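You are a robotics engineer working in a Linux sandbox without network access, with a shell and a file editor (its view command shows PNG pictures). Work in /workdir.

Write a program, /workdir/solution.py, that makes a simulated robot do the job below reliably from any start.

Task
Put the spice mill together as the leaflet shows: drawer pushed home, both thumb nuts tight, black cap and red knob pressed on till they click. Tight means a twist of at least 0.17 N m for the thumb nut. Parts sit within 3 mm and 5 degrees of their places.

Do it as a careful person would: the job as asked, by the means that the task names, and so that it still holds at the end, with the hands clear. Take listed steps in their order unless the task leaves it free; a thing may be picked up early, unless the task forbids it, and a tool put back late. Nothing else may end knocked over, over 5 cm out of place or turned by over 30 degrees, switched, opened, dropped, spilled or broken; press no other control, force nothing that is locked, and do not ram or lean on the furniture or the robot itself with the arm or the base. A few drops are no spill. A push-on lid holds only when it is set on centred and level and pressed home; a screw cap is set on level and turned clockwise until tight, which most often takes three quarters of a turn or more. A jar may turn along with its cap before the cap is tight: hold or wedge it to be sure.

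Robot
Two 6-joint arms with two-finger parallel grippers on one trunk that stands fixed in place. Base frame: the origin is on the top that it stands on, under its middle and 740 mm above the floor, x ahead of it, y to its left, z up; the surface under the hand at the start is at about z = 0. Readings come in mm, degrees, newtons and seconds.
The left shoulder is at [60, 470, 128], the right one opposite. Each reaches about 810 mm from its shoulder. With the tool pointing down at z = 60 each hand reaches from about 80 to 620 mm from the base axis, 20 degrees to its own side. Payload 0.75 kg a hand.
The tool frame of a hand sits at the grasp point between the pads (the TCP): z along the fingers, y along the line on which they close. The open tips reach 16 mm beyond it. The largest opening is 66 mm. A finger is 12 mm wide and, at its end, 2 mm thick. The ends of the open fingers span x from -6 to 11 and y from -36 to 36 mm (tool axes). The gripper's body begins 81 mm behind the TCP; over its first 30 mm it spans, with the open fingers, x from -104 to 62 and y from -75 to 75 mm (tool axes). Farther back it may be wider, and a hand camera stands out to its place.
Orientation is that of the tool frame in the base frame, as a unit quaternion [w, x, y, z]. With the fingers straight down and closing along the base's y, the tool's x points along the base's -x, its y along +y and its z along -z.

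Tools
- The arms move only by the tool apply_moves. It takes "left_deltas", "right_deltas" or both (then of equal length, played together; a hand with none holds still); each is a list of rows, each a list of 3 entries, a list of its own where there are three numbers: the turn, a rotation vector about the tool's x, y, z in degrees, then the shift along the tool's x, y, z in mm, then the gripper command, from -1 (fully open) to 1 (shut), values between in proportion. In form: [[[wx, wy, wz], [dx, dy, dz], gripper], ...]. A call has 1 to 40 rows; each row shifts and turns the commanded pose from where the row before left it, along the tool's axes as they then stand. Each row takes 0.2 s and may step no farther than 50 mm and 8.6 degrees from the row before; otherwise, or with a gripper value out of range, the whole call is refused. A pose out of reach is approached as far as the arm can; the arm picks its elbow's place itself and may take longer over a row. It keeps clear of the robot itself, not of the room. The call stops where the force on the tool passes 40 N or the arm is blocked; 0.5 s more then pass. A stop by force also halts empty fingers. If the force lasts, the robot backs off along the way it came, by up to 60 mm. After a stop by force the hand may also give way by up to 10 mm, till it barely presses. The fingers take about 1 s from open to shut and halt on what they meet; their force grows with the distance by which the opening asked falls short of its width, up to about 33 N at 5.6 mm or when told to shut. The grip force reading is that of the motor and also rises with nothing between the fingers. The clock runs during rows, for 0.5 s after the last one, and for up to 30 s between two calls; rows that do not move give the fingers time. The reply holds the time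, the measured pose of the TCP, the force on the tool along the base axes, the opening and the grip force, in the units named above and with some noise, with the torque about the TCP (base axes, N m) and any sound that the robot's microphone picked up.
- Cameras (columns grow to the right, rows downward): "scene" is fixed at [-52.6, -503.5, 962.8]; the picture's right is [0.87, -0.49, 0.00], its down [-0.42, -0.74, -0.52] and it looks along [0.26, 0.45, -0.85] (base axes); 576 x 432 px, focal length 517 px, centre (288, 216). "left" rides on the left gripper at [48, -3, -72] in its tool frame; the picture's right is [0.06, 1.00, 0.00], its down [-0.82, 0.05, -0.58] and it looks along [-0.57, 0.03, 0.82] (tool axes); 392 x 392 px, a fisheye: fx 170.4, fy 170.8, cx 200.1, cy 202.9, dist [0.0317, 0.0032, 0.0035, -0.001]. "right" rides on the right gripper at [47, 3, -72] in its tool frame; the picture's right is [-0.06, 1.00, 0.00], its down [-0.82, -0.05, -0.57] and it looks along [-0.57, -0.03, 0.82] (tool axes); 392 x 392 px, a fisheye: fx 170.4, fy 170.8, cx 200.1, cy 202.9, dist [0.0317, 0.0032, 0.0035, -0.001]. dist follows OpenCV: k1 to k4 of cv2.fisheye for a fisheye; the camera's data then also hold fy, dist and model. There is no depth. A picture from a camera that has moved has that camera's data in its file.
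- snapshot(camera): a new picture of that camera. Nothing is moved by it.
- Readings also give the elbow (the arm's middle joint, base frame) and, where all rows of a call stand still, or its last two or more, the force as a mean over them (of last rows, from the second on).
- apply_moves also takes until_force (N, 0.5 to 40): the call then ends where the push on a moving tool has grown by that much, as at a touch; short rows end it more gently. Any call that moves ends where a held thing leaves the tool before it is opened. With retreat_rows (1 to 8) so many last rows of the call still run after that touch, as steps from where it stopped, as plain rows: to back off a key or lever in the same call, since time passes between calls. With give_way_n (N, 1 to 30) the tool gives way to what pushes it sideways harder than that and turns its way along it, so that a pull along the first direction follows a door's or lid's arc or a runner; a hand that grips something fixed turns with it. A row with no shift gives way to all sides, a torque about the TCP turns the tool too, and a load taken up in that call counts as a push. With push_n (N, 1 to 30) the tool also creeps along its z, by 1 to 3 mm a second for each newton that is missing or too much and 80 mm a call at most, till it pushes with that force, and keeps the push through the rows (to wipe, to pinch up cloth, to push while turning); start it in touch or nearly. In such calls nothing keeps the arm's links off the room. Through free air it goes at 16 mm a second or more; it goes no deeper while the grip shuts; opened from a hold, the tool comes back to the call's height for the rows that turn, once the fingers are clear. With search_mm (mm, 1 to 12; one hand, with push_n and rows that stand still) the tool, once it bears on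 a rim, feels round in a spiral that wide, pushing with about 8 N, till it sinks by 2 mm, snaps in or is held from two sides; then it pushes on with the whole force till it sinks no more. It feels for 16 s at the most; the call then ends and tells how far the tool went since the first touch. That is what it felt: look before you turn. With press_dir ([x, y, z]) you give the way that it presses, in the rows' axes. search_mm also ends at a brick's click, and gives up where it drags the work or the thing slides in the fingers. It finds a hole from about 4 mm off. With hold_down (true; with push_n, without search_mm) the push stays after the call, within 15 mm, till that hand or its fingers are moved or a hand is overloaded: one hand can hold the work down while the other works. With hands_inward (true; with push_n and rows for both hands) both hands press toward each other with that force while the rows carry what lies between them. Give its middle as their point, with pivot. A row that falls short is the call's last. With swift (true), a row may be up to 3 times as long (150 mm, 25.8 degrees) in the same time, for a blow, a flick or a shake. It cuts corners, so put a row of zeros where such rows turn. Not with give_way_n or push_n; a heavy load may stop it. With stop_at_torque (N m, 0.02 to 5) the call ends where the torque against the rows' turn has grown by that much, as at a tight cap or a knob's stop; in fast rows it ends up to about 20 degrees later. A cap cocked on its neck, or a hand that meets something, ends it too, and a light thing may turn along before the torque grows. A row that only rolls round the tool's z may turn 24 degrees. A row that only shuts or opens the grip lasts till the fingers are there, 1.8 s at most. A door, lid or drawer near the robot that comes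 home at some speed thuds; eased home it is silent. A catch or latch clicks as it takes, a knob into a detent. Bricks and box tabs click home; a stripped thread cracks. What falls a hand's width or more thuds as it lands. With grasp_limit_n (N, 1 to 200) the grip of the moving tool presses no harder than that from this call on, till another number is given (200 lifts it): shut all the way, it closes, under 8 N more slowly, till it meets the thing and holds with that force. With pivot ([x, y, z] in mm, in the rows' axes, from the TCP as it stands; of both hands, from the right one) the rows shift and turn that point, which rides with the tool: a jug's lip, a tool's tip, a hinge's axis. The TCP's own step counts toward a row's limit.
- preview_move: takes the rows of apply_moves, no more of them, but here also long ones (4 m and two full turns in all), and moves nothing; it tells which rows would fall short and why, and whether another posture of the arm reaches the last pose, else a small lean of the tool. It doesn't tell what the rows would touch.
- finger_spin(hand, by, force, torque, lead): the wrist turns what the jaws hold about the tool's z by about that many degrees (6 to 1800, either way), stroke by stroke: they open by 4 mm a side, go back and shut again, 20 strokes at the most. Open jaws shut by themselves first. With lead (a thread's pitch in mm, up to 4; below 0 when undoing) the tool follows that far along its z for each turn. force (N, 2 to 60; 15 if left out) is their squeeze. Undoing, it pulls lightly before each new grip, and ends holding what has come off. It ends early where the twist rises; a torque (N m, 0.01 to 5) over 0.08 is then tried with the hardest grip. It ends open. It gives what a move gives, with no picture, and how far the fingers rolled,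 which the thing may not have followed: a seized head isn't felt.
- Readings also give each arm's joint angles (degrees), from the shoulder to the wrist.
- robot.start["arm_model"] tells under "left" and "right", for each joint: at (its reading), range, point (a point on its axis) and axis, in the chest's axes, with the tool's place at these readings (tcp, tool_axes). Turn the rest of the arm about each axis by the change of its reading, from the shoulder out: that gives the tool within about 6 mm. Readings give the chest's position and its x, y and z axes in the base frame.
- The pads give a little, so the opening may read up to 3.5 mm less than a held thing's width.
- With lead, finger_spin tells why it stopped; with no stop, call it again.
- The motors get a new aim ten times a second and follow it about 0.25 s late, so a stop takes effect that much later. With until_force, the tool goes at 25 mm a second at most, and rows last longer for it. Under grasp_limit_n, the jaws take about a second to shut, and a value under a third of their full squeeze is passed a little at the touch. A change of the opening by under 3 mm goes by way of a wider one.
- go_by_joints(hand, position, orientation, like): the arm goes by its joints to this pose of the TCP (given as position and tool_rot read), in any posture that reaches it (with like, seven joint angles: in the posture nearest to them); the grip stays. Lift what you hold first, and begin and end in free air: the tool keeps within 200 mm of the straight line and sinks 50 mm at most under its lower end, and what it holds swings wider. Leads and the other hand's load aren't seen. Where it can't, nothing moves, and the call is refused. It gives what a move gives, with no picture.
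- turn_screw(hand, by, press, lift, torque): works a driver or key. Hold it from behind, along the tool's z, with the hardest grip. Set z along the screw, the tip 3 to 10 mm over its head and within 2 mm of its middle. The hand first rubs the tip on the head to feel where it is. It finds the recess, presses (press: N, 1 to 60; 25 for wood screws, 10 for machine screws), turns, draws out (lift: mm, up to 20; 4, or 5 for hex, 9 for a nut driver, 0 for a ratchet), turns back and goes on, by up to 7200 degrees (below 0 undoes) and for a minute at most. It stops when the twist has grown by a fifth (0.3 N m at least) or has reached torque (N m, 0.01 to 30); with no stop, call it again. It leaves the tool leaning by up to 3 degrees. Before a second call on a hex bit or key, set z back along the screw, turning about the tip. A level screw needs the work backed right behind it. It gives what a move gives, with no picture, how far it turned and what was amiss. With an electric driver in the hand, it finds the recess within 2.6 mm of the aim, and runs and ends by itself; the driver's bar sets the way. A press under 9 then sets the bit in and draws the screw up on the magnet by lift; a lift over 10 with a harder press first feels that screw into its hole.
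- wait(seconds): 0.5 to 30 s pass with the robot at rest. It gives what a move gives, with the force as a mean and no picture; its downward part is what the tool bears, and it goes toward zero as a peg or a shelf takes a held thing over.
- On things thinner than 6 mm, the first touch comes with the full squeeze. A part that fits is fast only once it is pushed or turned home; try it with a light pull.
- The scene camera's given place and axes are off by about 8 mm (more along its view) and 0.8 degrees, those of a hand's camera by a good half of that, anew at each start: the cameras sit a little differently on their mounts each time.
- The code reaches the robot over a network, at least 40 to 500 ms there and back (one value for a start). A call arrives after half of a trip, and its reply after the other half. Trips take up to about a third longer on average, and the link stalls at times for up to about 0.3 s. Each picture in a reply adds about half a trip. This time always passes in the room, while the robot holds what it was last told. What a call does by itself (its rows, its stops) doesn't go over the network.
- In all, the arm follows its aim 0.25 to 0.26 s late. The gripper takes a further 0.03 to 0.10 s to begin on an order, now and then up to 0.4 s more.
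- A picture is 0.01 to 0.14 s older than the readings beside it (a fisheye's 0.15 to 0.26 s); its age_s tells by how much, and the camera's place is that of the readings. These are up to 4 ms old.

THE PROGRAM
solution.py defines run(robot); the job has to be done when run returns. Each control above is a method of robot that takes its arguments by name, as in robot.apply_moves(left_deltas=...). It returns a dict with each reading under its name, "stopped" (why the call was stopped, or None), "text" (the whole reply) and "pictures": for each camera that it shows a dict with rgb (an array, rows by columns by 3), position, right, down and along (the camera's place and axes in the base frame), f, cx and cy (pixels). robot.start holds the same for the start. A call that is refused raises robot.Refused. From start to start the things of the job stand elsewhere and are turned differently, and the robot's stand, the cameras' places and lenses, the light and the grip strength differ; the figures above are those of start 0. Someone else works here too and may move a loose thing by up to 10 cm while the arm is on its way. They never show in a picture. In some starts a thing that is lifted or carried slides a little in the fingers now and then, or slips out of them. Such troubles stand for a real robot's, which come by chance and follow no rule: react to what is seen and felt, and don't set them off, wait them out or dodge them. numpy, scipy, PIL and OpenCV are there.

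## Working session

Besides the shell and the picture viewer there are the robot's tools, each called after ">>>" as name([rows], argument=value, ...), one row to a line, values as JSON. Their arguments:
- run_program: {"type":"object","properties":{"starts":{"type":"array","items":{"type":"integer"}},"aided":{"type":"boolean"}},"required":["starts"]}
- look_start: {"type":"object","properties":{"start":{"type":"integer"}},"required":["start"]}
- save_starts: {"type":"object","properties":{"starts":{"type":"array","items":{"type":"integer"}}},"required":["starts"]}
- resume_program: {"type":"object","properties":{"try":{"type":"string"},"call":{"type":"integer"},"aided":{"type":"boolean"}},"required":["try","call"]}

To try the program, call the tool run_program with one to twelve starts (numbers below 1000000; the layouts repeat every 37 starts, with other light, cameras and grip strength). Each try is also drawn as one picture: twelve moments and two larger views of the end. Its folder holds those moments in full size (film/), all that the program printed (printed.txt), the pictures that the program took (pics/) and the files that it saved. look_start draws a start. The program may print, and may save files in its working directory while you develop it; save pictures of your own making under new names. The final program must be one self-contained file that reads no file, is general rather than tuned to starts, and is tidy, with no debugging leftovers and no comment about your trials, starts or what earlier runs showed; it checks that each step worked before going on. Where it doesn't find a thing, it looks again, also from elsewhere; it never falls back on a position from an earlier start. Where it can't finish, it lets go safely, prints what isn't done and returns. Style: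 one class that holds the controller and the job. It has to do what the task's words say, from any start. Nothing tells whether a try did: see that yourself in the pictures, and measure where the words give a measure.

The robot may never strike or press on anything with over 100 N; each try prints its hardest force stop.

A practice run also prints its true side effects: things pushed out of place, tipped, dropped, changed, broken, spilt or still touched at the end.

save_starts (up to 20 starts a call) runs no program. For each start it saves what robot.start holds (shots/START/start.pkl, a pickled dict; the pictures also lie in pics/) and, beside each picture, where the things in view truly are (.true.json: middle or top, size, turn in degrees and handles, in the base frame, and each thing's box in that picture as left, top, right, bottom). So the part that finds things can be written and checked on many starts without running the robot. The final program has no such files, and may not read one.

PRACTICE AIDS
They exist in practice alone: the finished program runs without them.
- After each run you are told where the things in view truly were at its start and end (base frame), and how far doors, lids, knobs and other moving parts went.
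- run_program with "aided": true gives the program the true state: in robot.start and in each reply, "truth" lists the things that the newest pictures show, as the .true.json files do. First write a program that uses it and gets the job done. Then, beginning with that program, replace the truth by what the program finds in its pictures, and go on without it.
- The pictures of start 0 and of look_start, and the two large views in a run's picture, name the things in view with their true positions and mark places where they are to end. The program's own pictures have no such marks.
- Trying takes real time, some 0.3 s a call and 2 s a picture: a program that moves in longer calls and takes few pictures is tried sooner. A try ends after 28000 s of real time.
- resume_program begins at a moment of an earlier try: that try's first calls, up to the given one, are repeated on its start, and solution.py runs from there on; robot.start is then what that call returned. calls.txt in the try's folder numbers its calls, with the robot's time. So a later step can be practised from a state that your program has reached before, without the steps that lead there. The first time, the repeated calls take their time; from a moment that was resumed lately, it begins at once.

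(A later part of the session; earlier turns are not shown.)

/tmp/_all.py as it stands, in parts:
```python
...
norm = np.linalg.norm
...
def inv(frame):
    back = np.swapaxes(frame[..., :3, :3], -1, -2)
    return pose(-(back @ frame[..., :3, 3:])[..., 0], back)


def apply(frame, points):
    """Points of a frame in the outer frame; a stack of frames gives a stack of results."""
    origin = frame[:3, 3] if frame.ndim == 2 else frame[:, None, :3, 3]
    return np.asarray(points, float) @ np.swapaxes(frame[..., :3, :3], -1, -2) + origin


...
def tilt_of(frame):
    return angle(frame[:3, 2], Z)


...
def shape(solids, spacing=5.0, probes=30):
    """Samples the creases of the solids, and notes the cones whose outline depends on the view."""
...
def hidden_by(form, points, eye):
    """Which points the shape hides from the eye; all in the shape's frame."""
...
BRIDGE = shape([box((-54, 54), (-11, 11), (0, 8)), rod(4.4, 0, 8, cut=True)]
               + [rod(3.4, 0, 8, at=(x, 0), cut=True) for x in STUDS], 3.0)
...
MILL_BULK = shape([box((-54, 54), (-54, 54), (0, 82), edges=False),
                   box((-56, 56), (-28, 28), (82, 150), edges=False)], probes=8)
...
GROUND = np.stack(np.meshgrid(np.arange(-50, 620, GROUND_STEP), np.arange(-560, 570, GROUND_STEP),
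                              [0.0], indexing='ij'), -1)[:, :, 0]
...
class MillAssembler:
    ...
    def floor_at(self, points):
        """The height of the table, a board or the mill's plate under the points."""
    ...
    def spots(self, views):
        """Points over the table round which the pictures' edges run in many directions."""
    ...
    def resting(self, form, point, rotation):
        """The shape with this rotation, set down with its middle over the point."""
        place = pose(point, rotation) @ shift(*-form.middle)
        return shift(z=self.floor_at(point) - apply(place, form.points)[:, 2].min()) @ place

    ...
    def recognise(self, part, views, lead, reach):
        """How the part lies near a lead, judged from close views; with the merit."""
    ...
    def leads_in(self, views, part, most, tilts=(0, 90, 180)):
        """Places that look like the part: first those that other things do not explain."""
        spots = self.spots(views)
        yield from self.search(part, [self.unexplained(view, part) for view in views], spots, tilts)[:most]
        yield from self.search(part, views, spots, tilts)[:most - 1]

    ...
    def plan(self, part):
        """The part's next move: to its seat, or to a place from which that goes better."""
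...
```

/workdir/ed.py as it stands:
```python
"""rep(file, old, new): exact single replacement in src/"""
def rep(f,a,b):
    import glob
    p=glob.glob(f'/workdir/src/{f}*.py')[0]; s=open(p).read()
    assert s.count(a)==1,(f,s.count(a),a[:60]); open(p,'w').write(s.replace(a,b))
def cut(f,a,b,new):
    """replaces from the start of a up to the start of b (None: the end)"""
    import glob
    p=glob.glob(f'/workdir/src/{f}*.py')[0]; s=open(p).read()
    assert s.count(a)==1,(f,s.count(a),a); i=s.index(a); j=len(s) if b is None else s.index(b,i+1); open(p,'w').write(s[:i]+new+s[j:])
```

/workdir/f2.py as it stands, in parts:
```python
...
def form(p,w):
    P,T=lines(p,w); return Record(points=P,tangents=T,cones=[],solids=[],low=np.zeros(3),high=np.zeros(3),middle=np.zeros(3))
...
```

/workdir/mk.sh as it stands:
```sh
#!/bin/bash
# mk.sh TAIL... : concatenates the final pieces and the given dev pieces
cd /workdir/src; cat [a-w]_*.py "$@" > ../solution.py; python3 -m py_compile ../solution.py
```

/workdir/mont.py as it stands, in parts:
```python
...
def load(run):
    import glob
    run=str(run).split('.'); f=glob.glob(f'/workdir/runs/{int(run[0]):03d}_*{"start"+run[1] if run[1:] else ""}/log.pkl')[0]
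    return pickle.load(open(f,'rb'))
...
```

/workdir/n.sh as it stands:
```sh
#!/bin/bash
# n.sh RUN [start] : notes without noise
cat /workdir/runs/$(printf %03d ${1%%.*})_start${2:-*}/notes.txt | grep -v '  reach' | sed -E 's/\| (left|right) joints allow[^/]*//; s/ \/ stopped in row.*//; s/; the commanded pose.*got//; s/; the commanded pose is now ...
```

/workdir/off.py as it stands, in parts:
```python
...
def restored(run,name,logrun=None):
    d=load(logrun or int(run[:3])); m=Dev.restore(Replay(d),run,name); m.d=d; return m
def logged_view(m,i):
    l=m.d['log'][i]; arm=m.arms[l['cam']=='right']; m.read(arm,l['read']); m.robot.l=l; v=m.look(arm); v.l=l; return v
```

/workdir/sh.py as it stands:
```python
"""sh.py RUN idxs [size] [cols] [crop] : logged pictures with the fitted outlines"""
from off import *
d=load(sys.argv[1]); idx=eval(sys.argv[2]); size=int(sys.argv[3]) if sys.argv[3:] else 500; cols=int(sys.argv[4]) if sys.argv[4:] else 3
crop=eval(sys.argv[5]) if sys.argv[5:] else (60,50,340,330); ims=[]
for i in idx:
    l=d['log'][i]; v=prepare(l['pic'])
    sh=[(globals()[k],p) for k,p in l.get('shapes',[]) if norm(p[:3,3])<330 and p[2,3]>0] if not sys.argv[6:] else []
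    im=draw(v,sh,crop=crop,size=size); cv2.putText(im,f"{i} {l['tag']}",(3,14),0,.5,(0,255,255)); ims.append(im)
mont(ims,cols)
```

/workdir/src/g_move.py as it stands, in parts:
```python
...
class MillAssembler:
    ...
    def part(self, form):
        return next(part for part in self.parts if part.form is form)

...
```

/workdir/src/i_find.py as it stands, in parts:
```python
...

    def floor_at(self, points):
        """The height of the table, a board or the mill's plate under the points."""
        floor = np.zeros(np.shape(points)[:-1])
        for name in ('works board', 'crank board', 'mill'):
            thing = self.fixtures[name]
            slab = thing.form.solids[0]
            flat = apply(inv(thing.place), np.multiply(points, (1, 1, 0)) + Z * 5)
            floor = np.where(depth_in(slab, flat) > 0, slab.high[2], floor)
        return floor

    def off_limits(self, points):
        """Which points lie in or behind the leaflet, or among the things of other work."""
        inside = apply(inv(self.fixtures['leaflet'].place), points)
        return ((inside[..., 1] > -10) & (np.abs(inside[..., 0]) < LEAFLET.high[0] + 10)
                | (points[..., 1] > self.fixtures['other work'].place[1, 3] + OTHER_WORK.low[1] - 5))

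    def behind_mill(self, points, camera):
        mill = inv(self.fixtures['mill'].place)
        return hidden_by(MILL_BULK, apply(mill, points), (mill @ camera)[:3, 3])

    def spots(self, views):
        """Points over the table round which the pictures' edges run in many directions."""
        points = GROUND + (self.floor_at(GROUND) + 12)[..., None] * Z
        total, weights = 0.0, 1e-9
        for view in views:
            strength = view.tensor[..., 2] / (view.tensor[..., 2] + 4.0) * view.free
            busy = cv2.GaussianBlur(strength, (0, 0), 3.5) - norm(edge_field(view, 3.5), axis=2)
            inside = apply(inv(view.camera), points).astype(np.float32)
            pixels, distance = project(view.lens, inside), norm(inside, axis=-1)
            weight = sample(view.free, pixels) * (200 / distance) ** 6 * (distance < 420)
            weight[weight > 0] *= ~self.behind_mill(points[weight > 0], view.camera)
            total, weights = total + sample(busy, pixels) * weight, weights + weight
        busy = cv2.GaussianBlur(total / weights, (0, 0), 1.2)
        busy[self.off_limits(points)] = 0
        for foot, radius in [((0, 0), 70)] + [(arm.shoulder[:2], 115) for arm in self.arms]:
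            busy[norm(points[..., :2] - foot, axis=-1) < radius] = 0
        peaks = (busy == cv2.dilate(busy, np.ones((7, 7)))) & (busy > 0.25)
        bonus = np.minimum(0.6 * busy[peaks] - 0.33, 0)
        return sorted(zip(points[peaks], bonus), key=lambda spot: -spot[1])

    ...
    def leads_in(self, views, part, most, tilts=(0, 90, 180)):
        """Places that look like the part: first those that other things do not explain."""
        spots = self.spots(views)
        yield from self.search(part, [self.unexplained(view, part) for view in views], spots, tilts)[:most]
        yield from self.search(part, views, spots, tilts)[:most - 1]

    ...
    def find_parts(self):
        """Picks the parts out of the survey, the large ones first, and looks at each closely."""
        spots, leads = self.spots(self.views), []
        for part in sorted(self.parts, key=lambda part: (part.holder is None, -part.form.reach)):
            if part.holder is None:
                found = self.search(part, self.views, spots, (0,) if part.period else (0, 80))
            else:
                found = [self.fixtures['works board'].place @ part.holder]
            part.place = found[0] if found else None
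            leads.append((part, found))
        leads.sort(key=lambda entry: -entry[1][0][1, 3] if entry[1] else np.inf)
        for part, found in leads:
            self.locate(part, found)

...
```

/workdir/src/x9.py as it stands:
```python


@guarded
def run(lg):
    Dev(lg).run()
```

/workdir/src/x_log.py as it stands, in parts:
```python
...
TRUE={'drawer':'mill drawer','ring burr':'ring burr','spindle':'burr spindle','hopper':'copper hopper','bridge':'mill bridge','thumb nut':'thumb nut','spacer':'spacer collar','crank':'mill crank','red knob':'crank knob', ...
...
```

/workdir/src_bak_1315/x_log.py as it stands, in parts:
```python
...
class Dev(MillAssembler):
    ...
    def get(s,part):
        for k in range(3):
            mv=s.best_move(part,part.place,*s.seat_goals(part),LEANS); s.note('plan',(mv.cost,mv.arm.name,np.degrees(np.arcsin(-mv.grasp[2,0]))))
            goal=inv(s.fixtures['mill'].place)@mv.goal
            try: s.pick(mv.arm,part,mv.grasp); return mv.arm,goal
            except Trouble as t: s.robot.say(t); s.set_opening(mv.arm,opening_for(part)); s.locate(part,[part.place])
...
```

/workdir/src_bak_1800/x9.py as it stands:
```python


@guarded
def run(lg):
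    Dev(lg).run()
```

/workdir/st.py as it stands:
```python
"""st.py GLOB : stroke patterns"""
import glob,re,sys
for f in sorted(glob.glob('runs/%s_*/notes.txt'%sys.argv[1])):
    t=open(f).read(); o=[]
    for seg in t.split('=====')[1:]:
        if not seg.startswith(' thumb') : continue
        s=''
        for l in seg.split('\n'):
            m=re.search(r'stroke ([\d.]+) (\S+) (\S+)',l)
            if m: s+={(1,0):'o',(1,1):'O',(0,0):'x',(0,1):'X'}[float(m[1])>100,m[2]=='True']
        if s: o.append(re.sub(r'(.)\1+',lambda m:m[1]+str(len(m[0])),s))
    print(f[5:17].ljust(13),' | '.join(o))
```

View /workdir/v/b.png

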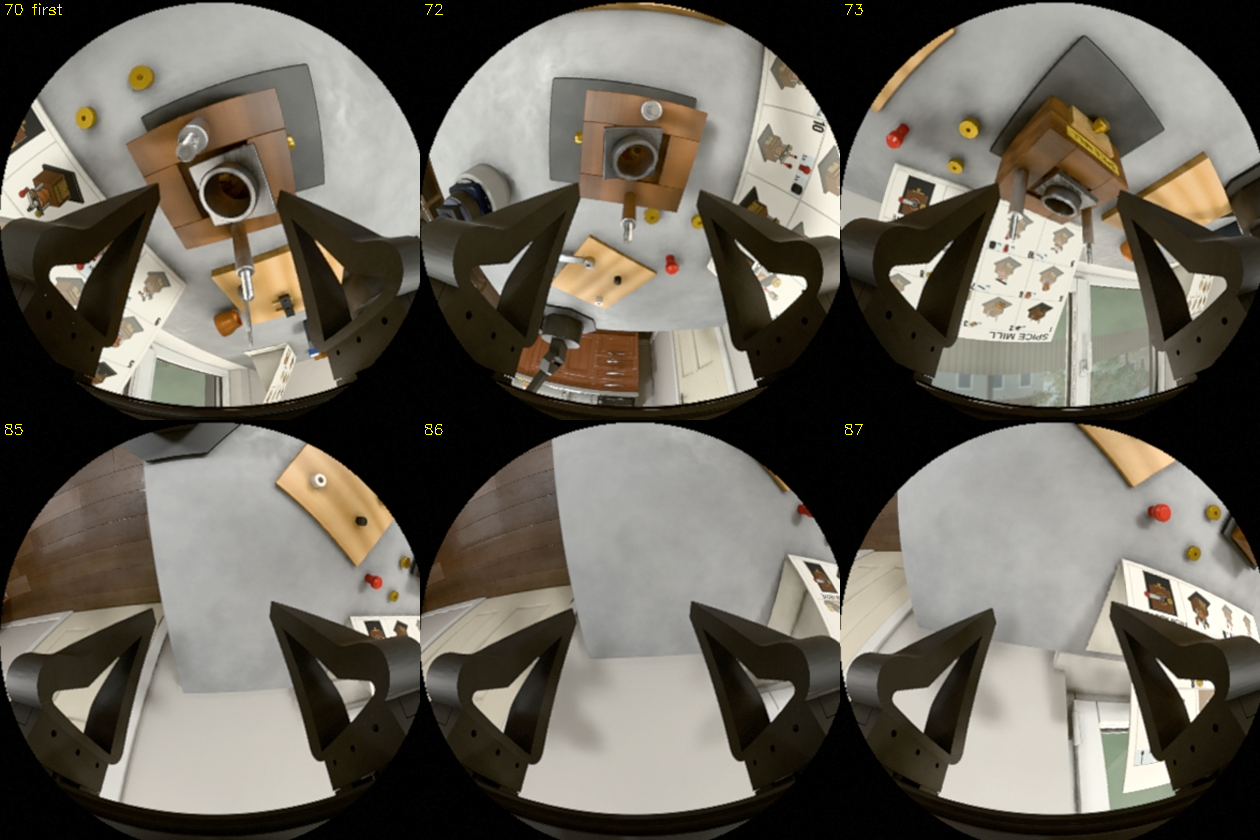

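```bash
cd /workdir && cat > /tmp/e.py <<'EOF'
from ed import *
cut('i_find','    def floor_at(self','    def off_limits','''    def floor_at(self, points):
        """The height of what lies next under the points: the table, a board or a step of the mill."""
        mill, bridge = self.fixtures['mill'], self.part(BRIDGE)
        slabs = [(self.fixtures['works board'], 0), (self.fixtures['crank board'], 0), (mill, 0),
                 (mill, 1)] + [(bridge, 0)] * bridge.seated
        floor = np.zeros(np.shape(points)[:-1])
        for thing, number in slabs:
            slab, (x, y, z) = thing.form.solids[number], np.moveaxis(apply(inv(thing.place), points), -1, 0)
            over = ((slab.low[0] < x) & (x < slab.high[0]) & (slab.low[1] < y) & (y < slab.high[1])
                    & (z > slab.high[2] - 30))
            floor = np.where(over, slab.high[2] + (thing is bridge) * bridge.seat[2, 3], floor)
        return floor

''')
rep('i_find','''        return hidden_by(MILL_BULK, apply(mill, points), (mill @ camera)[:3, 3])
''','''        inside = apply(mill, points)
        return hidden_by(MILL_BULK, inside, (mill @ camera)[:3, 3]) & (inside[:, 2] < 80)
''')
rep('i_find','''    def spots(self, views):
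        """Points over the table round which the pictures' edges run in many directions."""
        points = GROUND + (self.floor_at(GROUND) + 12)[..., None] * Z
''','''    def spots(self, views, height):
        """Points over the floor below a height round which the edges run in many directions."""
        points = GROUND + (self.floor_at(GROUND + height * Z) + 12)[..., None] * Z
''')
rep('i_find','spots = self.spots(views)','spots = self.spots(views, 150)')
rep('i_find','spots, leads = self.spots(self.views), []','spots, leads = self.spots(self.views, 0), []')
EOF
PYTHONPATH=. python3 /tmp/e.py; cat > t_top.py <<'EOF'
from off import *
def near(m,part,pl):
    t=[t for l in m.d['log'][-60:] for t in l['truth'] or [] if t['name']==TRUE[part.name]]; c=apply(pl,part.form.middle); t=min(t,key=lambda t:norm(c-t['centre'])); return f"{c.round()} t{tilt_of(pl):.0f} d{norm(c-t['centre']):.0f} T{t['tilt']}"
for run,ck,k,first,local,wide in (('038_start16','1',1,[70,71],[72,73],range(77,93)),('038_start8','5',5,[109,110],[112,113],range(118,134)),('038_start12','5',5,[],[99,100],range(101,117))):
    m=restored(run,ck,'38.'+run.split('start')[1]); m.note=lambda *a:None; part=m.parts[k]
    if run.endswith('t8'): m.share_out_nuts
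    part.lost,part.place=True,None
    for name,idx in (('local',local),('wide',wide)):
        vs=[logged_view(m,i) for i in idx]; t0=time.process_time()
        print(run,name,[near(m,part,p) for p in m.leads_in(vs,part,2)],round(time.process_time()-t0))
    if first:
        vs=[logged_view(m,i) for i in first]; t=[t for t in vs[0].l['truth'] if t['name']==TRUE[part.name] and t['centre'][2]>60][0]
        lead=m.resting(part.form,np.array(t['centre'])+(6,-5,30),np.eye(3))
        for v in (vs[:1],vs):
            me,pl=m.recognise(part,v,lead,18); print('  recognise',round(me,2),near(m,part,pl))
        part.place=pl
        try: mv=m.plan(part); print('  plan',mv.cost,mv.final)
        except Trouble as e: print('  ',e)
EOF
python3 t_top.py
```

```text
038_start16 local ['[102. 364.  11.] t173 d329 T21', '[253.  85.  88.] t158 d3 T21', '[253.  83.  89.] t20 d2 T21'] 5
038_start16 wide ['[ 125. -135.   20.] t92 d262 T21', '[251.  86.  91.] t22 d5 T21', '[254.  83.  88.] t20 d1 T21'] 10
  recognise 0.71 [253.  82.  89.] t21 d1 T21
  recognise 0.52 [254.  83.  89.] t20 d1 T21
  plan 2.0247475887111728 True
038_start8 local ['[343. -19. 148.] t91 d2 T90', '[305.  -5.  21.] t115 d132 T90', '[343. -21. 150.] t89 d4 T90'] 1
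038_start8 wide ['[343. -20. 147.] t89 d2 T90', '[349. 387.  31.] t84 d421 T90', '[343. -20. 151.] t81 d5 T90'] 4
  recognise 0.26 [341. -21. 153.] t85 d8 T90
  recognise 0.25 [344. -19. 149.] t86 d2 T90
  plan 6.823057728511358 True
038_start12 local ['[  3. 203.   7.] t158 d3 T0', '[  7. 201.   8.] t159 d5 T0'] 1
038_start12 wide ['[  2. 201.   9.] t171 d2 T0', '[ 310. -359.   -0.] t11 d288 T0', '[  0. 201.   7.] t172 d2 T0'] 5
```

```bash
cd /workdir
./mk.sh x_log.py x9.py; cp -r src src_bak_1915
```

```text
(no output)
```

>>> run_program(starts=[20,21,22,24,25,26], aided=true)

```text
start 20: the program ran to its end; ended at 1654 s after 915 calls; force stops 0; side effects: none; picture: runs/039_start20/film.png
truly, at the start (base frame, mm): spice mill body middle [392.0, 140.0, 74.0], turned -101.0 degrees; mill drawer middle [200.0, 6.0, 18.0], turned -118.0 degrees; ring burr middle [212.0, 504.0, 17.0], turned 59.0 degrees; burr spindle middle [415.0, 300.0, 67.0], turned -90.0 degrees; copper hopper middle [395.0, 531.0, 23.0], turned 92.0 degrees; mill bridge middle [355.0, 413.0, 29.0], turned -90.0 degrees; spacer collar middle [338.0, -87.0, 9.0], turned 158.0 degrees; mill crank middle [409.0, -322.0, 11.0], turned 34.0 degrees; thumb nut middle [206.0, -118.0, 7.0], turned 147.0 degrees; thumb nut middle [453.0, -236.0, 7.0], turned -163.0 degrees; spindle cap middle [394.0, -8.0, 8.0], turned 63.0 degrees; crank knob middle [389.0, -423.0, 18.0], turned -122.0 degrees; mill crank board middle [298.0, -233.0, 5.0], turned -87.0 degrees; mill works board middle [340.0, 370.0, 12.0], turned -90.0 degrees; spice mill leaflet middle [619.0, 122.0, 133.0], turned -90.0 degrees
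truly, at the end (base frame, mm): spice mill body middle [394.0, 141.0, 74.0], turned -103.0 degrees; mill drawer middle [405.0, 138.0, 33.0], turned -103.0 degrees; ring burr middle [421.0, 135.0, 80.0], turned -13.0 degrees; burr spindle middle [422.0, 135.0, 117.0], turned -106.0 degrees; copper hopper middle [422.0, 135.0, 104.0], turned -52.0 degrees; mill bridge middle [421.0, 136.0, 131.0], turned -103.0 degrees; spacer collar middle [422.0, 135.0, 144.0], turned -124.0 degrees; mill crank middle [413.0, 102.0, 162.0], turned -105.0 degrees; thumb nut middle [431.0, 176.0, 142.0], turned -65.0 degrees; thumb nut middle [412.0, 94.0, 142.0], turned 53.0 degrees; spindle cap middle [422.0, 135.0, 176.0], turned 91.0 degrees; crank knob middle [404.0, 67.0, 172.0], turned -57.0 degrees; shipping label middle [245.0, 670.0, 75.0], turned -90.0 degrees; mill works board middle [340.0, 370.0, 12.0], turned -90.0 degrees; label feeder middle [271.0, 670.0, 38.0], turned -90.0 degrees; mill crank board middle [296.0, -233.0, 5.0], turned -88.0 degrees
The spice mill is put together.

start 21: the program ran to its end; ended at 1212 s after 682 calls; force stops 0; side effects: none; picture: runs/039_start21/film.png
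truly, at the start (base frame, mm): spice mill body middle [264.0, -76.0, 74.0], turned -101.0 degrees; mill drawer middle [303.0, 122.0, 29.0], turned 42.0 degrees; ring burr middle [501.0, 300.0, 13.0], turned 101.0 degrees; burr spindle middle [415.0, 200.0, 67.0], turned -90.0 degrees; copper hopper middle [198.0, 354.0, 23.0], turned 76.0 degrees; mill bridge middle [355.0, 313.0, 29.0], turned -90.0 degrees; spacer collar middle [228.0, -278.0, 9.0], turned 134.0 degrees; mill crank middle [311.0, -418.0, 16.0], turned -128.0 degrees; thumb nut middle [477.0, -105.0, 7.0], turned -178.0 degrees; thumb nut middle [455.0, -263.0, 7.0], turned -138.0 degrees; spindle cap middle [383.0, -427.0, 8.0], turned -38.0 degrees; crank knob middle [219.0, -374.0, 18.0], turned 153.0 degrees; mill crank board middle [355.0, -288.0, 5.0], turned -94.0 degrees; spice mill leaflet middle [615.0, -18.0, 133.0], turned -90.0 degrees; mill works board middle [340.0, 270.0, 12.0], turned -90.0 degrees
truly, at the end (base frame, mm): spice mill body middle [264.0, -76.0, 74.0], turned -101.0 degrees; mill drawer middle [275.0, -79.0, 33.0], turned -101.0 degrees; ring burr middle [291.0, -82.0, 80.0], turned 79.0 degrees; burr spindle middle [291.0, -82.0, 117.0], turned 172.0 degrees; copper hopper middle [292.0, -82.0, 104.0], turned -174.0 degrees; mill bridge middle [291.0, -82.0, 131.0], turned -101.0 degrees; spacer collar middle [291.0, -82.0, 145.0], turned -140.0 degrees; mill crank middle [285.0, -116.0, 161.0], turned -101.0 degrees; thumb nut middle [283.0, -123.0, 142.0], turned -100.0 degrees; thumb nut middle [299.0, -40.0, 142.0], turned -113.0 degrees; spindle cap middle [292.0, -83.0, 176.0], turned 133.0 degrees; crank knob middle [278.0, -152.0, 171.0], turned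 63.0 degrees; shipping label middle [245.0, 570.0, 75.0], turned -90.0 degrees; label feeder middle [271.0, 570.0, 38.0], turned -90.0 degrees; mill crank board middle [355.0, -288.0, 5.0], turned -94.0 degrees; marmalade jar middle [120.0, 625.0, 26.0], turned -90.0 degrees
The spice mill is put together.

start 22: the program ran to its end; ended at 542 s after 324 calls; force stops 0; side effects: none; picture: runs/039_start22/film.png
truly, at the start (base frame, mm): spice mill body middle [294.0, 51.0, 74.0], turned -73.0 degrees; mill drawer middle [267.0, 353.0, 35.0], turned 15.0 degrees; ring burr middle [456.0, 172.0, 13.0], turned 18.0 degrees; burr spindle middle [415.0, 250.0, 67.0], turned -90.0 degrees; copper hopper middle [491.0, 406.0, 23.0], turned -58.0 degrees; mill bridge middle [355.0, 363.0, 29.0], turned -90.0 degrees; spacer collar middle [281.0, -149.0, 9.0], turned 108.0 degrees; mill crank middle [343.0, -407.0, 11.0], turned -180.0 degrees; thumb nut middle [226.0, -338.0, 7.0], turned -167.0 degrees; thumb nut middle [307.0, -109.0, 7.0], turned 104.0 degrees; spindle cap middle [465.0, -291.0, 8.0], turned -10.0 degrees; crank knob middle [83.0, -180.0, 18.0], turned 126.0 degrees; mill works board middle [340.0, 320.0, 12.0], turned -90.0 degrees; mill crank board middle [341.0, -261.0, 5.0], turned -92.0 degrees; spice mill leaflet middle [611.0, 6.0, 133.0], turned -91.0 degrees
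truly, at the end (base frame, mm): spice mill body middle [294.0, 51.0, 74.0], turned -73.0 degrees; mill drawer middle [305.0, 53.0, 33.0], turned -73.0 degrees; ring burr middle [321.0, 59.0, 80.0], turned 17.0 degrees; burr spindle middle [323.0, 60.0, 117.0], turned 106.0 degrees; copper hopper middle [321.0, 60.0, 104.0], turned 24.0 degrees; mill bridge middle [323.0, 49.0, 138.0], turned -52.0 degrees; spacer collar middle [281.0, -149.0, 9.0], turned 108.0 degrees; mill crank middle [343.0, -407.0, 11.0], turned -180.0 degrees; thumb nut middle [226.0, -338.0, 7.0], turned -167.0 degrees; thumb nut middle [307.0, -109.0, 7.0], turned 104.0 degrees; crank knob middle [83.0, -180.0, 18.0], turned 126.0 degrees; label feeder middle [271.0, 620.0, 38.0], turned -90.0 degrees; mill works board middle [340.0, 320.0, 12.0], turned -90.0 degrees; mill crank board middle [341.0, -261.0, 5.0], turned -92.0 degrees
Stopped, because no hand gets a hold of the bridge.
Not done: bridge, thumb nut, thumb nut, spacer, crank, red knob, black cap.

start 24: the program ran to its end; ended at 377 s after 223 calls; force stops 0; side effects: none; picture: runs/039_start24/film.png
truly, at the start (base frame, mm): spice mill body middle [356.0, 46.0, 74.0], turned 156.0 degrees; mill drawer middle [223.0, 267.0, 28.0], turned -30.0 degrees; ring burr middle [188.0, 432.0, 13.0], turned 167.0 degrees; burr spindle middle [442.0, 247.0, 67.0], turned -87.0 degrees; copper hopper middle [350.0, 476.0, 23.0], turned 91.0 degrees; mill bridge middle [375.0, 356.0, 29.0], turned -87.0 degrees; spacer collar middle [452.0, -222.0, 9.0], turned 119.0 degrees; mill crank middle [226.0, -321.0, 11.0], turned -114.0 degrees; thumb nut middle [209.0, -224.0, 7.0], turned 22.0 degrees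; thumb nut middle [309.0, -386.0, 7.0], turned 99.0 degrees; spindle cap middle [179.0, 37.0, 8.0], turned 52.0 degrees; crank knob middle [475.0, -374.0, 18.0], turned -93.0 degrees; mill crank board middle [340.0, -260.0, 5.0], turned -90.0 degrees; mill works board middle [363.0, 312.0, 12.0], turned -87.0 degrees; spice mill leaflet middle [607.0, -80.0, 133.0], turned -87.0 degrees
truly, at the end (base frame, mm): spice mill body middle [356.0, 46.0, 74.0], turned 156.0 degrees; mill drawer middle [351.0, 35.0, 33.0], turned 155.0 degrees; ring burr middle [185.0, 430.0, 13.0], turned 176.0 degrees; burr spindle middle [442.0, 247.0, 67.0], turned -87.0 degrees; copper hopper middle [350.0, 476.0, 23.0], turned 91.0 degrees; mill bridge middle [375.0, 356.0, 29.0], turned -87.0 degrees; spacer collar middle [452.0, -222.0, 9.0], turned 119.0 degrees; mill crank middle [226.0, -321.0, 11.0], turned -114.0 degrees; thumb nut middle [209.0, -224.0, 7.0], turned 22.0 degrees; thumb nut middle [309.0, -386.0, 7.0], turned 99.0 degrees; spindle cap middle [179.0, 37.0, 8.0], turned 52.0 degrees; crank knob middle [475.0, -374.0, 18.0], turned -93.0 degrees; shipping label middle [245.0, 620.0, 75.0], turned -90.0 degrees; label feeder middle [271.0, 620.0, 38.0], turned -90.0 degrees; mill works board middle [363.0, 312.0, 12.0], turned -87.0 degrees; mill crank board middle [340.0, -260.0, 5.0], turned -90.0 degrees
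Stopped, because no hand gets a hold of the ring burr.
Not done: ring burr, spindle, hopper, bridge, thumb nut, thumb nut, spacer, crank, red knob, black cap.

start 25: the program ran to its end; ended at 1261 s after 756 calls; force stops 0; side effects: none; picture: runs/039_start25/film.png
truly, at the start (base frame, mm): spice mill body middle [207.0, -14.0, 74.0], turned -102.0 degrees; mill drawer middle [316.0, 162.0, 29.0], turned 98.0 degrees; ring burr middle [449.0, 414.0, 17.0], turned -34.0 degrees; burr spindle middle [413.0, 242.0, 67.0], turned -82.0 degrees; copper hopper middle [396.0, 319.0, 40.0], turned 100.0 degrees; mill bridge middle [338.0, 346.0, 29.0], turned -82.0 degrees; spacer collar middle [389.0, -219.0, 19.0], turned -14.0 degrees; mill crank middle [406.0, -100.0, 11.0], turned -93.0 degrees; thumb nut middle [252.0, -166.0, 11.0], turned 143.0 degrees; thumb nut middle [448.0, -92.0, 7.0], turned -21.0 degrees; spindle cap middle [324.0, -409.0, 8.0], turned 168.0 degrees; crank knob middle [181.0, -248.0, 18.0], turned 66.0 degrees; mill crank board middle [340.0, -260.0, 5.0], turned -90.0 degrees; mill works board middle [329.0, 301.0, 12.0], turned -82.0 degrees; spice mill leaflet middle [602.0, -17.0, 133.0], turned -85.0 degrees
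truly, at the end (base frame, mm): spice mill body middle [207.0, -15.0, 74.0], turned -102.0 degrees; mill drawer middle [218.0, -17.0, 33.0], turned -103.0 degrees; ring burr middle [234.0, -20.0, 80.0], turned -102.0 degrees; burr spindle middle [233.0, -20.0, 117.0], turned -102.0 degrees; copper hopper middle [233.0, -21.0, 104.0], turned 54.0 degrees; mill bridge middle [233.0, -19.0, 131.0], turned -102.0 degrees; mill crank middle [225.0, -54.0, 162.0], turned -102.0 degrees; thumb nut middle [225.0, -61.0, 142.0], turned 20.0 degrees; thumb nut middle [242.0, 21.0, 142.0], turned 62.0 degrees; spindle cap middle [232.0, -20.0, 176.0], turned 60.0 degrees; crank knob middle [217.0, -89.0, 172.0], turned -72.0 degrees; shipping label middle [245.0, 620.0, 75.0], turned -90.0 degrees; label feeder middle [271.0, 620.0, 38.0], turned -90.0 degrees; mill works board middle [329.0, 301.0, 12.0], turned -82.0 degrees; mill crank board middle [340.0, -260.0, 5.0], turned -90.0 degrees
The spice mill is put together.

start 26: the program ran to its end; ended at 1425 s after 854 calls; force stops 0; side effects: none; picture: runs/039_start26/film.png
truly, at the start (base frame, mm): spice mill body middle [386.0, 89.0, 74.0], turned 95.0 degrees; mill drawer middle [297.0, 250.0, 35.0], turned -90.0 degrees; ring burr middle [186.0, 247.0, 13.0], turned 47.0 degrees; burr spindle middle [415.0, 250.0, 67.0], turned -90.0 degrees; copper hopper middle [294.0, 355.0, 40.0], turned -14.0 degrees; mill bridge middle [355.0, 363.0, 29.0], turned -90.0 degrees; spacer collar middle [238.0, -137.0, 9.0], turned 80.0 degrees; mill crank middle [311.0, -172.0, 17.0], turned -9.0 degrees; thumb nut middle [243.0, -286.0, 7.0], turned 51.0 degrees; thumb nut middle [337.0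, -378.0, 17.0], turned -49.0 degrees; spindle cap middle [172.0, -5.0, 8.0], turned 150.0 degrees; crank knob middle [350.0, -95.0, 18.0], turned 133.0 degrees; mill crank board middle [342.0, -280.0, 5.0], turned -90.0 degrees; spice mill leaflet middle [605.0, 17.0, 133.0], turned -86.0 degrees; mill works board middle [340.0, 320.0, 12.0], turned -90.0 degrees
truly, at the end (base frame, mm): spice mill body middle [387.0, 89.0, 74.0], turned 95.0 degrees; mill drawer middle [375.0, 88.0, 33.0], turned 95.0 degrees; ring burr middle [359.0, 87.0, 80.0], turned -175.0 degrees; burr spindle middle [360.0, 87.0, 117.0], turned -177.0 degrees; copper hopper middle [360.0, 86.0, 104.0], turned 92.0 degrees; mill bridge middle [359.0, 86.0, 131.0], turned -84.0 degrees; spacer collar middle [360.0, 87.0, 145.0], turned 20.0 degrees; mill crank middle [357.0, 121.0, 161.0], turned 94.0 degrees; thumb nut middle [362.0, 45.0, 142.0], turned -70.0 degrees; thumb nut middle [356.0, 129.0, 142.0], turned 20.0 degrees; spindle cap middle [360.0, 87.0, 176.0], turned 75.0 degrees; crank knob middle [354.0, 158.0, 172.0], turned -137.0 degrees; shipping label middle [245.0, 620.0, 75.0], turned -90.0 degrees; label feeder middle [271.0, 620.0, 38.0], turned -90.0 degrees; mill works board middle [340.0, 320.0, 12.0], turned -90.0 degrees; mill crank board middle [342.0, -280.0, 5.0], turned -90.0 degrees
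The spice mill is put together.
```

```bash
cd /workdir; for s in 20 21 22 24 25 26; do echo "--- $s"; ./n.sh 39 $s | grep -E "TROUBLE|END" | cut -c1-110 | uniq -f3; done; python3 st.py 039; W=180 ./n.sh 39 22 | awk '/===== bridge/{f=1} f' | head -32; W=150 ./n.sh 39 24 | awk '/===== ring/{f=1} f' | head -30
```

```text
--- 20
622 p156 1191s TROUBLE the spacer does not go down
814 p201 1491s TROUBLE the black cap is no longer there
END t 1654.1 cpu 114 real 1423 in calls 1234 MB 519
--- 21
END t 1211.8 cpu 86 real 1032 in calls 877 MB 482
--- 22
280 p92 456s TROUBLE the bridge comes down beside its seat
300 p96 478s TROUBLE the bridge slipped out of the fingers
317 p102 527s TROUBLE no hand gets a hold of the bridge
END t 542.1 cpu 91 real 523 in calls 361 MB 482
--- 24
153 p60 281s TROUBLE the fingers missed the ring burr
188 p69 328s TROUBLE the fingers came down on something
208 p73 348s TROUBLE the fingers missed the ring burr
216 p75 361s TROUBLE no hand gets a hold of the ring burr
END t 377.2 cpu 71 real 354 in calls 213 MB 487
--- 25
END t 1261.2 cpu 90 real 1080 in calls 925 MB 482
--- 26
252 p74 428s TROUBLE the spindle has shifted in the fingers
275 p81 479s TROUBLE the spindle comes down beside its seat
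END t 1424.6 cpu 94 real 1167 in calls 1000 MB 482
039_start20/  o18x2X3 | Oo18x3X3
039_start21/  o18x2X3 | o18xX3
039_start22/  
039_start24/  
039_start25/  o18x5X3 | o18xX3
039_start26/  o18xX3 | o18x3X3
===== bridge
236 p81 402s plan 1.06 left True -0.00
239 p82 409s bridge check 0.58 @[347.6 367.7 28.6] t4.0 err[-7. 5. -0.] T0 y0
243 p83 413s bridge check 0.59 @[347.3 367.2 28.4] t4.0 err[-8. 4. -1.] T0 y0
244 p83 415s close_in [ 0.11 -0.68 -0.15]
246 p84 416s bridge check 0.60 @[347.3 367.3 28.7] t3.9 err[-8. 4. -0.] T0 y0
247 p84 418s bridge shut 21.90 @[347.3 367.3 28.7] t0.0 err[-8. 4. -0.] T0 y0
249 p85 420s bridge held 0.59 held[ 3.4 -0. 9.6] ax[ 0.3 -4.3] 
251 p86 424s bridge measure 0.49 0.40 [-1.8 -1.02 66.76] [ 0.92 -0.44 0.18] held[ 3.5 -0. 9.2] ax[-0.1 -4.2] true[ 5.6 1.1 197. ] y0 t2
255 p87 428s bridge measure 0.48 0.41 [-0.79 0.6 0.06] [-0.24 -0.9 -0.3 ] held[ 3.4 -0.1 9.1] ax[-0.3 -4.2] true[ 3.1 -0.2 183. ] y0 t1
259 p88 432s bridge measure 0.44 0.41 [ 0.45 0.05 -0.66] [-0.14 0.14 -0.02] held[3.7 0.2 9.5] ax[-0.5 -4. ] true[ 2.2 0.1 182. ] y0 t4
267 p89 441s wide 0.20 0.36 0.60
267 p89 441s bridge measure 0.36 0.30 [ 0.3 -1.05 6.13] [0.16 2.05 0.2 ] held[ 5.4 -0. 2.1] ax[ 2.5 -4.7] true[ 2.2 0.1 159. ] y0 t9
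271 p90 445s wide 0.35 0.34 0.60
271 p90 445s bridge measure 0.35 0.29 [-1.65 -1.29 -3.91] [ 0.44 -1.19 -0.21] held[3.8 0. 2.5] ax[ 1.7 -5.1] true[ 2.8 -1.2 152. ] y0 t9
278 p91 453s wide 0.35 0.35 0.60
278 p91 453s bridge measure 0.35 0.33 [-0.09 2.82 4.08] [-1.32 0.05 -0.06] held[4.2 0. 2.5] ax[ 1.7 -5.3] true[ 1.3 -2.8 157. ] y0 t9
280 p92 456s wide 0.34 0.35 0.60
280 p92 456s bridge measure 0.34 0.31 [-0.27 5.57 11.65] [-1.21 1.73 0.11] held[ 5.6 -0.9 5.1] ax[ 1.7 -5.9] true[ 1.3 -2.8 150. ] y0 t21
280 p92 456s TROUBLE the bridge comes down beside its seat
===== bridge
284 p93 460s wide 0.35 0.34 0.60
284 p93 460s bridge measure 0.35 0.33 [ 1.17 -3.39 61.98] [ 0.3 -0.49 0.4 ] held[ 6.2 -0.8 5.8] ax[ 0.8 -6.3] true[ 1.4 4.5 202. ] y0 t20
288 p94 464s wide 0.35 0.36 0.60
288 p94 464s bridge measure 0.35 0.34 [0.7 0.64 0.77] [-0.39 -0.24 -0.02] held[ 6.2 -0.8 5.8] ax[ 0.7 -6.5] true[ 2.4 1. 193. ] y0 t21
292 p95 469s wide 0.35 0.35 0.60
292 p95 469s bridge measure 0.35 0.33 [0.91 0.29 0.11] [-0.2 0.41 -0.12] held[ 6.3 -0.8 5.8] ax[ 0.8 -6.6] true[ 2.7 2. 193. ] y0 t20
299 p96 476s wide 0.36 0.36 0.60
299 p96 476s bridge measure 0.36 0.33 [-0.05 -0.38 0.26] [-0.14 0.2 0.12] held[ 6.3 -0.8 5.8] ax[ 0.9 -6.6] true[ 4. 2.7 193. ] y0 t20
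300 p96 478s TROUBLE the bridge slipped out of the fingers
===== bridge
306 p97 487s bridge first 0.08 @[292.8 43.6 134.1] t58.9 err[-30. -5. -4.] T90 y79
===== ring burr
142 p57 266s plan 2.93 left True -10.00
145 p58 273s ring burr check 0.35 @[189.4 433.6 9.8] t4.8 err[ 1. 2. -3.] T0 y0
149 p59 276s ring burr check 0.34 @[189.6 433.5 10.8] t4.9 err[ 2. 1. -2.] T0 y0
150 p59 278s close_in [2.62 0.93 1.45]
152 p60 279s ring burr check 0.25 @[190.1 432.5 12.4] t6.4 err[ 1. 1. -3.] T8 y-0
153 p60 281s ring burr shut 41.70 @[191.1 431.7 12.4] t0.0 err[ 2. 1. -3.] T8 y-1
153 p60 281s TROUBLE the fingers missed the ring burr
===== ring burr
159 p61 288s ring burr first 0.47 @[187.3 429.8 8. ] t4.5 err[ 2. 1. -5.] T0 y-1
161 p62 292s ring burr second 0.39 @[187.4 429.8 8.2] t3.6 err[ 2. 1. -5.] T0 y0
161 p62 292s plan 3.47 left True -10.00
164 p63 298s ring burr check 0.36 @[186.5 430.1 10.1] t4.7 err[ 2. 1. -3.] T0 y0
168 p64 302s ring burr check 0.34 @[186.5 430.1 10.9] t5.1 err[ 1. 1. -2.] T0 y0
169 p64 304s close_in [ 0.38 0.22 -0.37]
171 p65 304s ring burr check 0.33 @[186.7 429.9 12.1] t4.6 err[ 2. 1. -1.] T0 y1
172 p65 306s ring burr shut 47.30 @[187.5 429.5 12. ] t0.0 err[ 2. 1. -1.] T0 y1
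172 p65 306s TROUBLE the fingers missed the ring burr
===== ring burr
178 p66 313s ring burr first 0.47 @[187.3 429.9 7.6] t4.5 err[ 2. 1. -5.] T0 y-1
180 p67 317s ring burr second 0.38 @[186.8 429.9 9.5] t4.9 err[ 2. 1. -3.] T0 y-0
180 p67 317s plan 4.28 left True -10.00
183 p68 323s ring burr check 0.31 @[186.7 430.3 10. ] t5.3 err[ 2. 1. -3.] T0 y-0
187 p69 326s ring burr check 0.30 @[186.7 430.5 10.4] t5.0 err[ 2. 1. -3.] T0 y-0
188 p69 328s close_in [ 1.02 -0.07 13.81]
188 p69 328s TROUBLE the fingers came down on something
===== ring burr
190 p69 330s plan 5.12 left True -20.00
192 p70 332s ring burr check 0.38 @[185.7 430.7 9.8] t4.6 err[ 1. 2. -3.] T0 y-0
199 p71 339s ring burr check 0.36 @[186.2 430.2 10.1] t4.8 err[ 1. 1. -3.] T0 y-0
```

```bash
cd /workdir && python3 sh.py 39.24 59,60,61,64,65,66 420 3; W=150 ./n.sh 39 24 | awk '/===== ring/{f=1} f' | sed -n 31,48p; python3 - <<'EOF'
from off import *
d=load('39.24')
for i in (59,60,64,65,72,73):
    l=d['log'][i]; p=l['mount']@[q for k,q in l['shapes'] if k=='RING'][0]; print(i,apply(p,(0,0,24)).round(1),np.degrees(p[:2,2]).round(1),l['read']['left_joint angles'],l['read']['left_position'])
for k in (149,150,151,152,153,168,169,170,171,172,187,188): print(k,d['calls'][k-1][0],d['calls'][k-1][2].get('left_position'),d['calls'][k-1][2].get('left_wrist_force'),d['calls'][k-1][2].get('stopped'),[x for x in d['calls'][k-1][2]['text'].split('\n') if 'left' in x and not x.startswith('left_')])
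EOF
```

```text
204 p72 344s ring burr check 0.37 @[186.1 430.5 10. ] t5.3 err[ 1. 1. -3.] T0 y-0
205 p72 346s close_in [-0.49 -0.76 -1.29]
207 p73 346s ring burr check 0.33 @[186.3 430.4 10.9] t5.0 err[ 1. 1. -2.] T0 y-0
208 p73 348s ring burr shut 47.20 @[187.1 429.8 10.9] t0.0 err[ 2. 1. -2.] T0 y0
208 p73 348s TROUBLE the fingers missed the ring burr
===== ring burr
214 p74 355s ring burr first 0.49 @[186.6 432. 11.5] t6.7 err[ 2. 2. -2.] T0 y-1
216 p75 361s ring burr second 0.37 @[186.5 431.9 8.1] t175.1 err[ 1. 2. -5.] T0 y-1
216 p75 361s TROUBLE no hand gets a hold of the ring burr
===== ring burr
218 p75 366s TROUBLE no hand gets a hold of the ring burr
===== ring burr
220 p75 369s TROUBLE no hand gets a hold of the ring burr
===== ring burr
222 p75 372s TROUBLE no hand gets a hold of the ring burr
END t 377.2 cpu 71 real 354 in calls 213 MB 487
59 [ 3.4  0.  27.5] [10.3 -0.7] [15.0, -17.6, 0.0, 147.9, -1.7, 64.6, 13.1] [200.2, 438.2, 45.2]
60 [ 5.7 -0.4  9.2] [ 8.9 -2. ] [16.0, -15.6, 0.0, 150.2, -2.2, 59.5, 14.0] [198.2, 437.1, 28.7]
64 [ 4.4  0.7 27.3] [ 9.5 -0.2] [18.3, -18.0, 0.0, 148.2, -2.6, 64.4, 10.8] [198.4, 433.0, 45.0]
65 [4.1 0.1 8.4] [10.4  0.7] [18.5, -15.3, 0.0, 150.4, -2.7, 60.1, 10.9] [193.6, 434.0, 28.0]
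72 [ 4.2 -0.5 29.1] [19.3 -0.4] [16.3, -8.6, 0.0, 142.6, -1.7, 70.6, 8.1] [202.2, 434.3, 43.5]
73 [ 3.3 -0.8  7.6] [19.6  0.1] [16.7, -6.9, 0.0, 145.8, -1.7, 65.8, 8.6] [193.0, 435.9, 25.5]
149 snapshot None None None []
150 apply_moves [198.4, 437.2, 28.9] [2.0, -1.6, 7.5] None ["left joints allow a turn about the tool's z of: [20.0, -20.0]"]
151 go_by_joints [198.2, 437.1, 28.7] [-0.5, 0.2, 0.5] None []
152 snapshot None None None []
153 apply_moves [198.3, 437.7, 29.4] [-1.1, 1.3, 6.1] None ["left joints allow a turn about the tool's z of: [30.0, -30.0]"]
168 snapshot None None None []
169 apply_moves [193.6, 434.0, 28.1] [0.5, 0.9, 3.8] None ["left joints allow a turn about the tool's z of: [20.0, -20.0]"]
170 go_by_joints [193.6, 434.0, 28.0] [1.7, -1.0, -2.6] None []
171 snapshot None None None []
172 apply_moves [193.5, 434.2, 28.1] [1.0, -1.0, 0.3] None ["left joints allow a turn about the tool's z of: [20.0, -30.0]"]
187 snapshot None None None []
188 apply_moves [195.4, 438.5, 40.7] [0.8, 0.8, 3.6] None ["left hand out of reach, approached as far as the arm can: row 2 (row 2: the arm would meet the robot's body; short by 5.0 mm and 0.0 degrees)", "left joints allow a turn about the tool's z of: [50.0, 0.0]"]
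```

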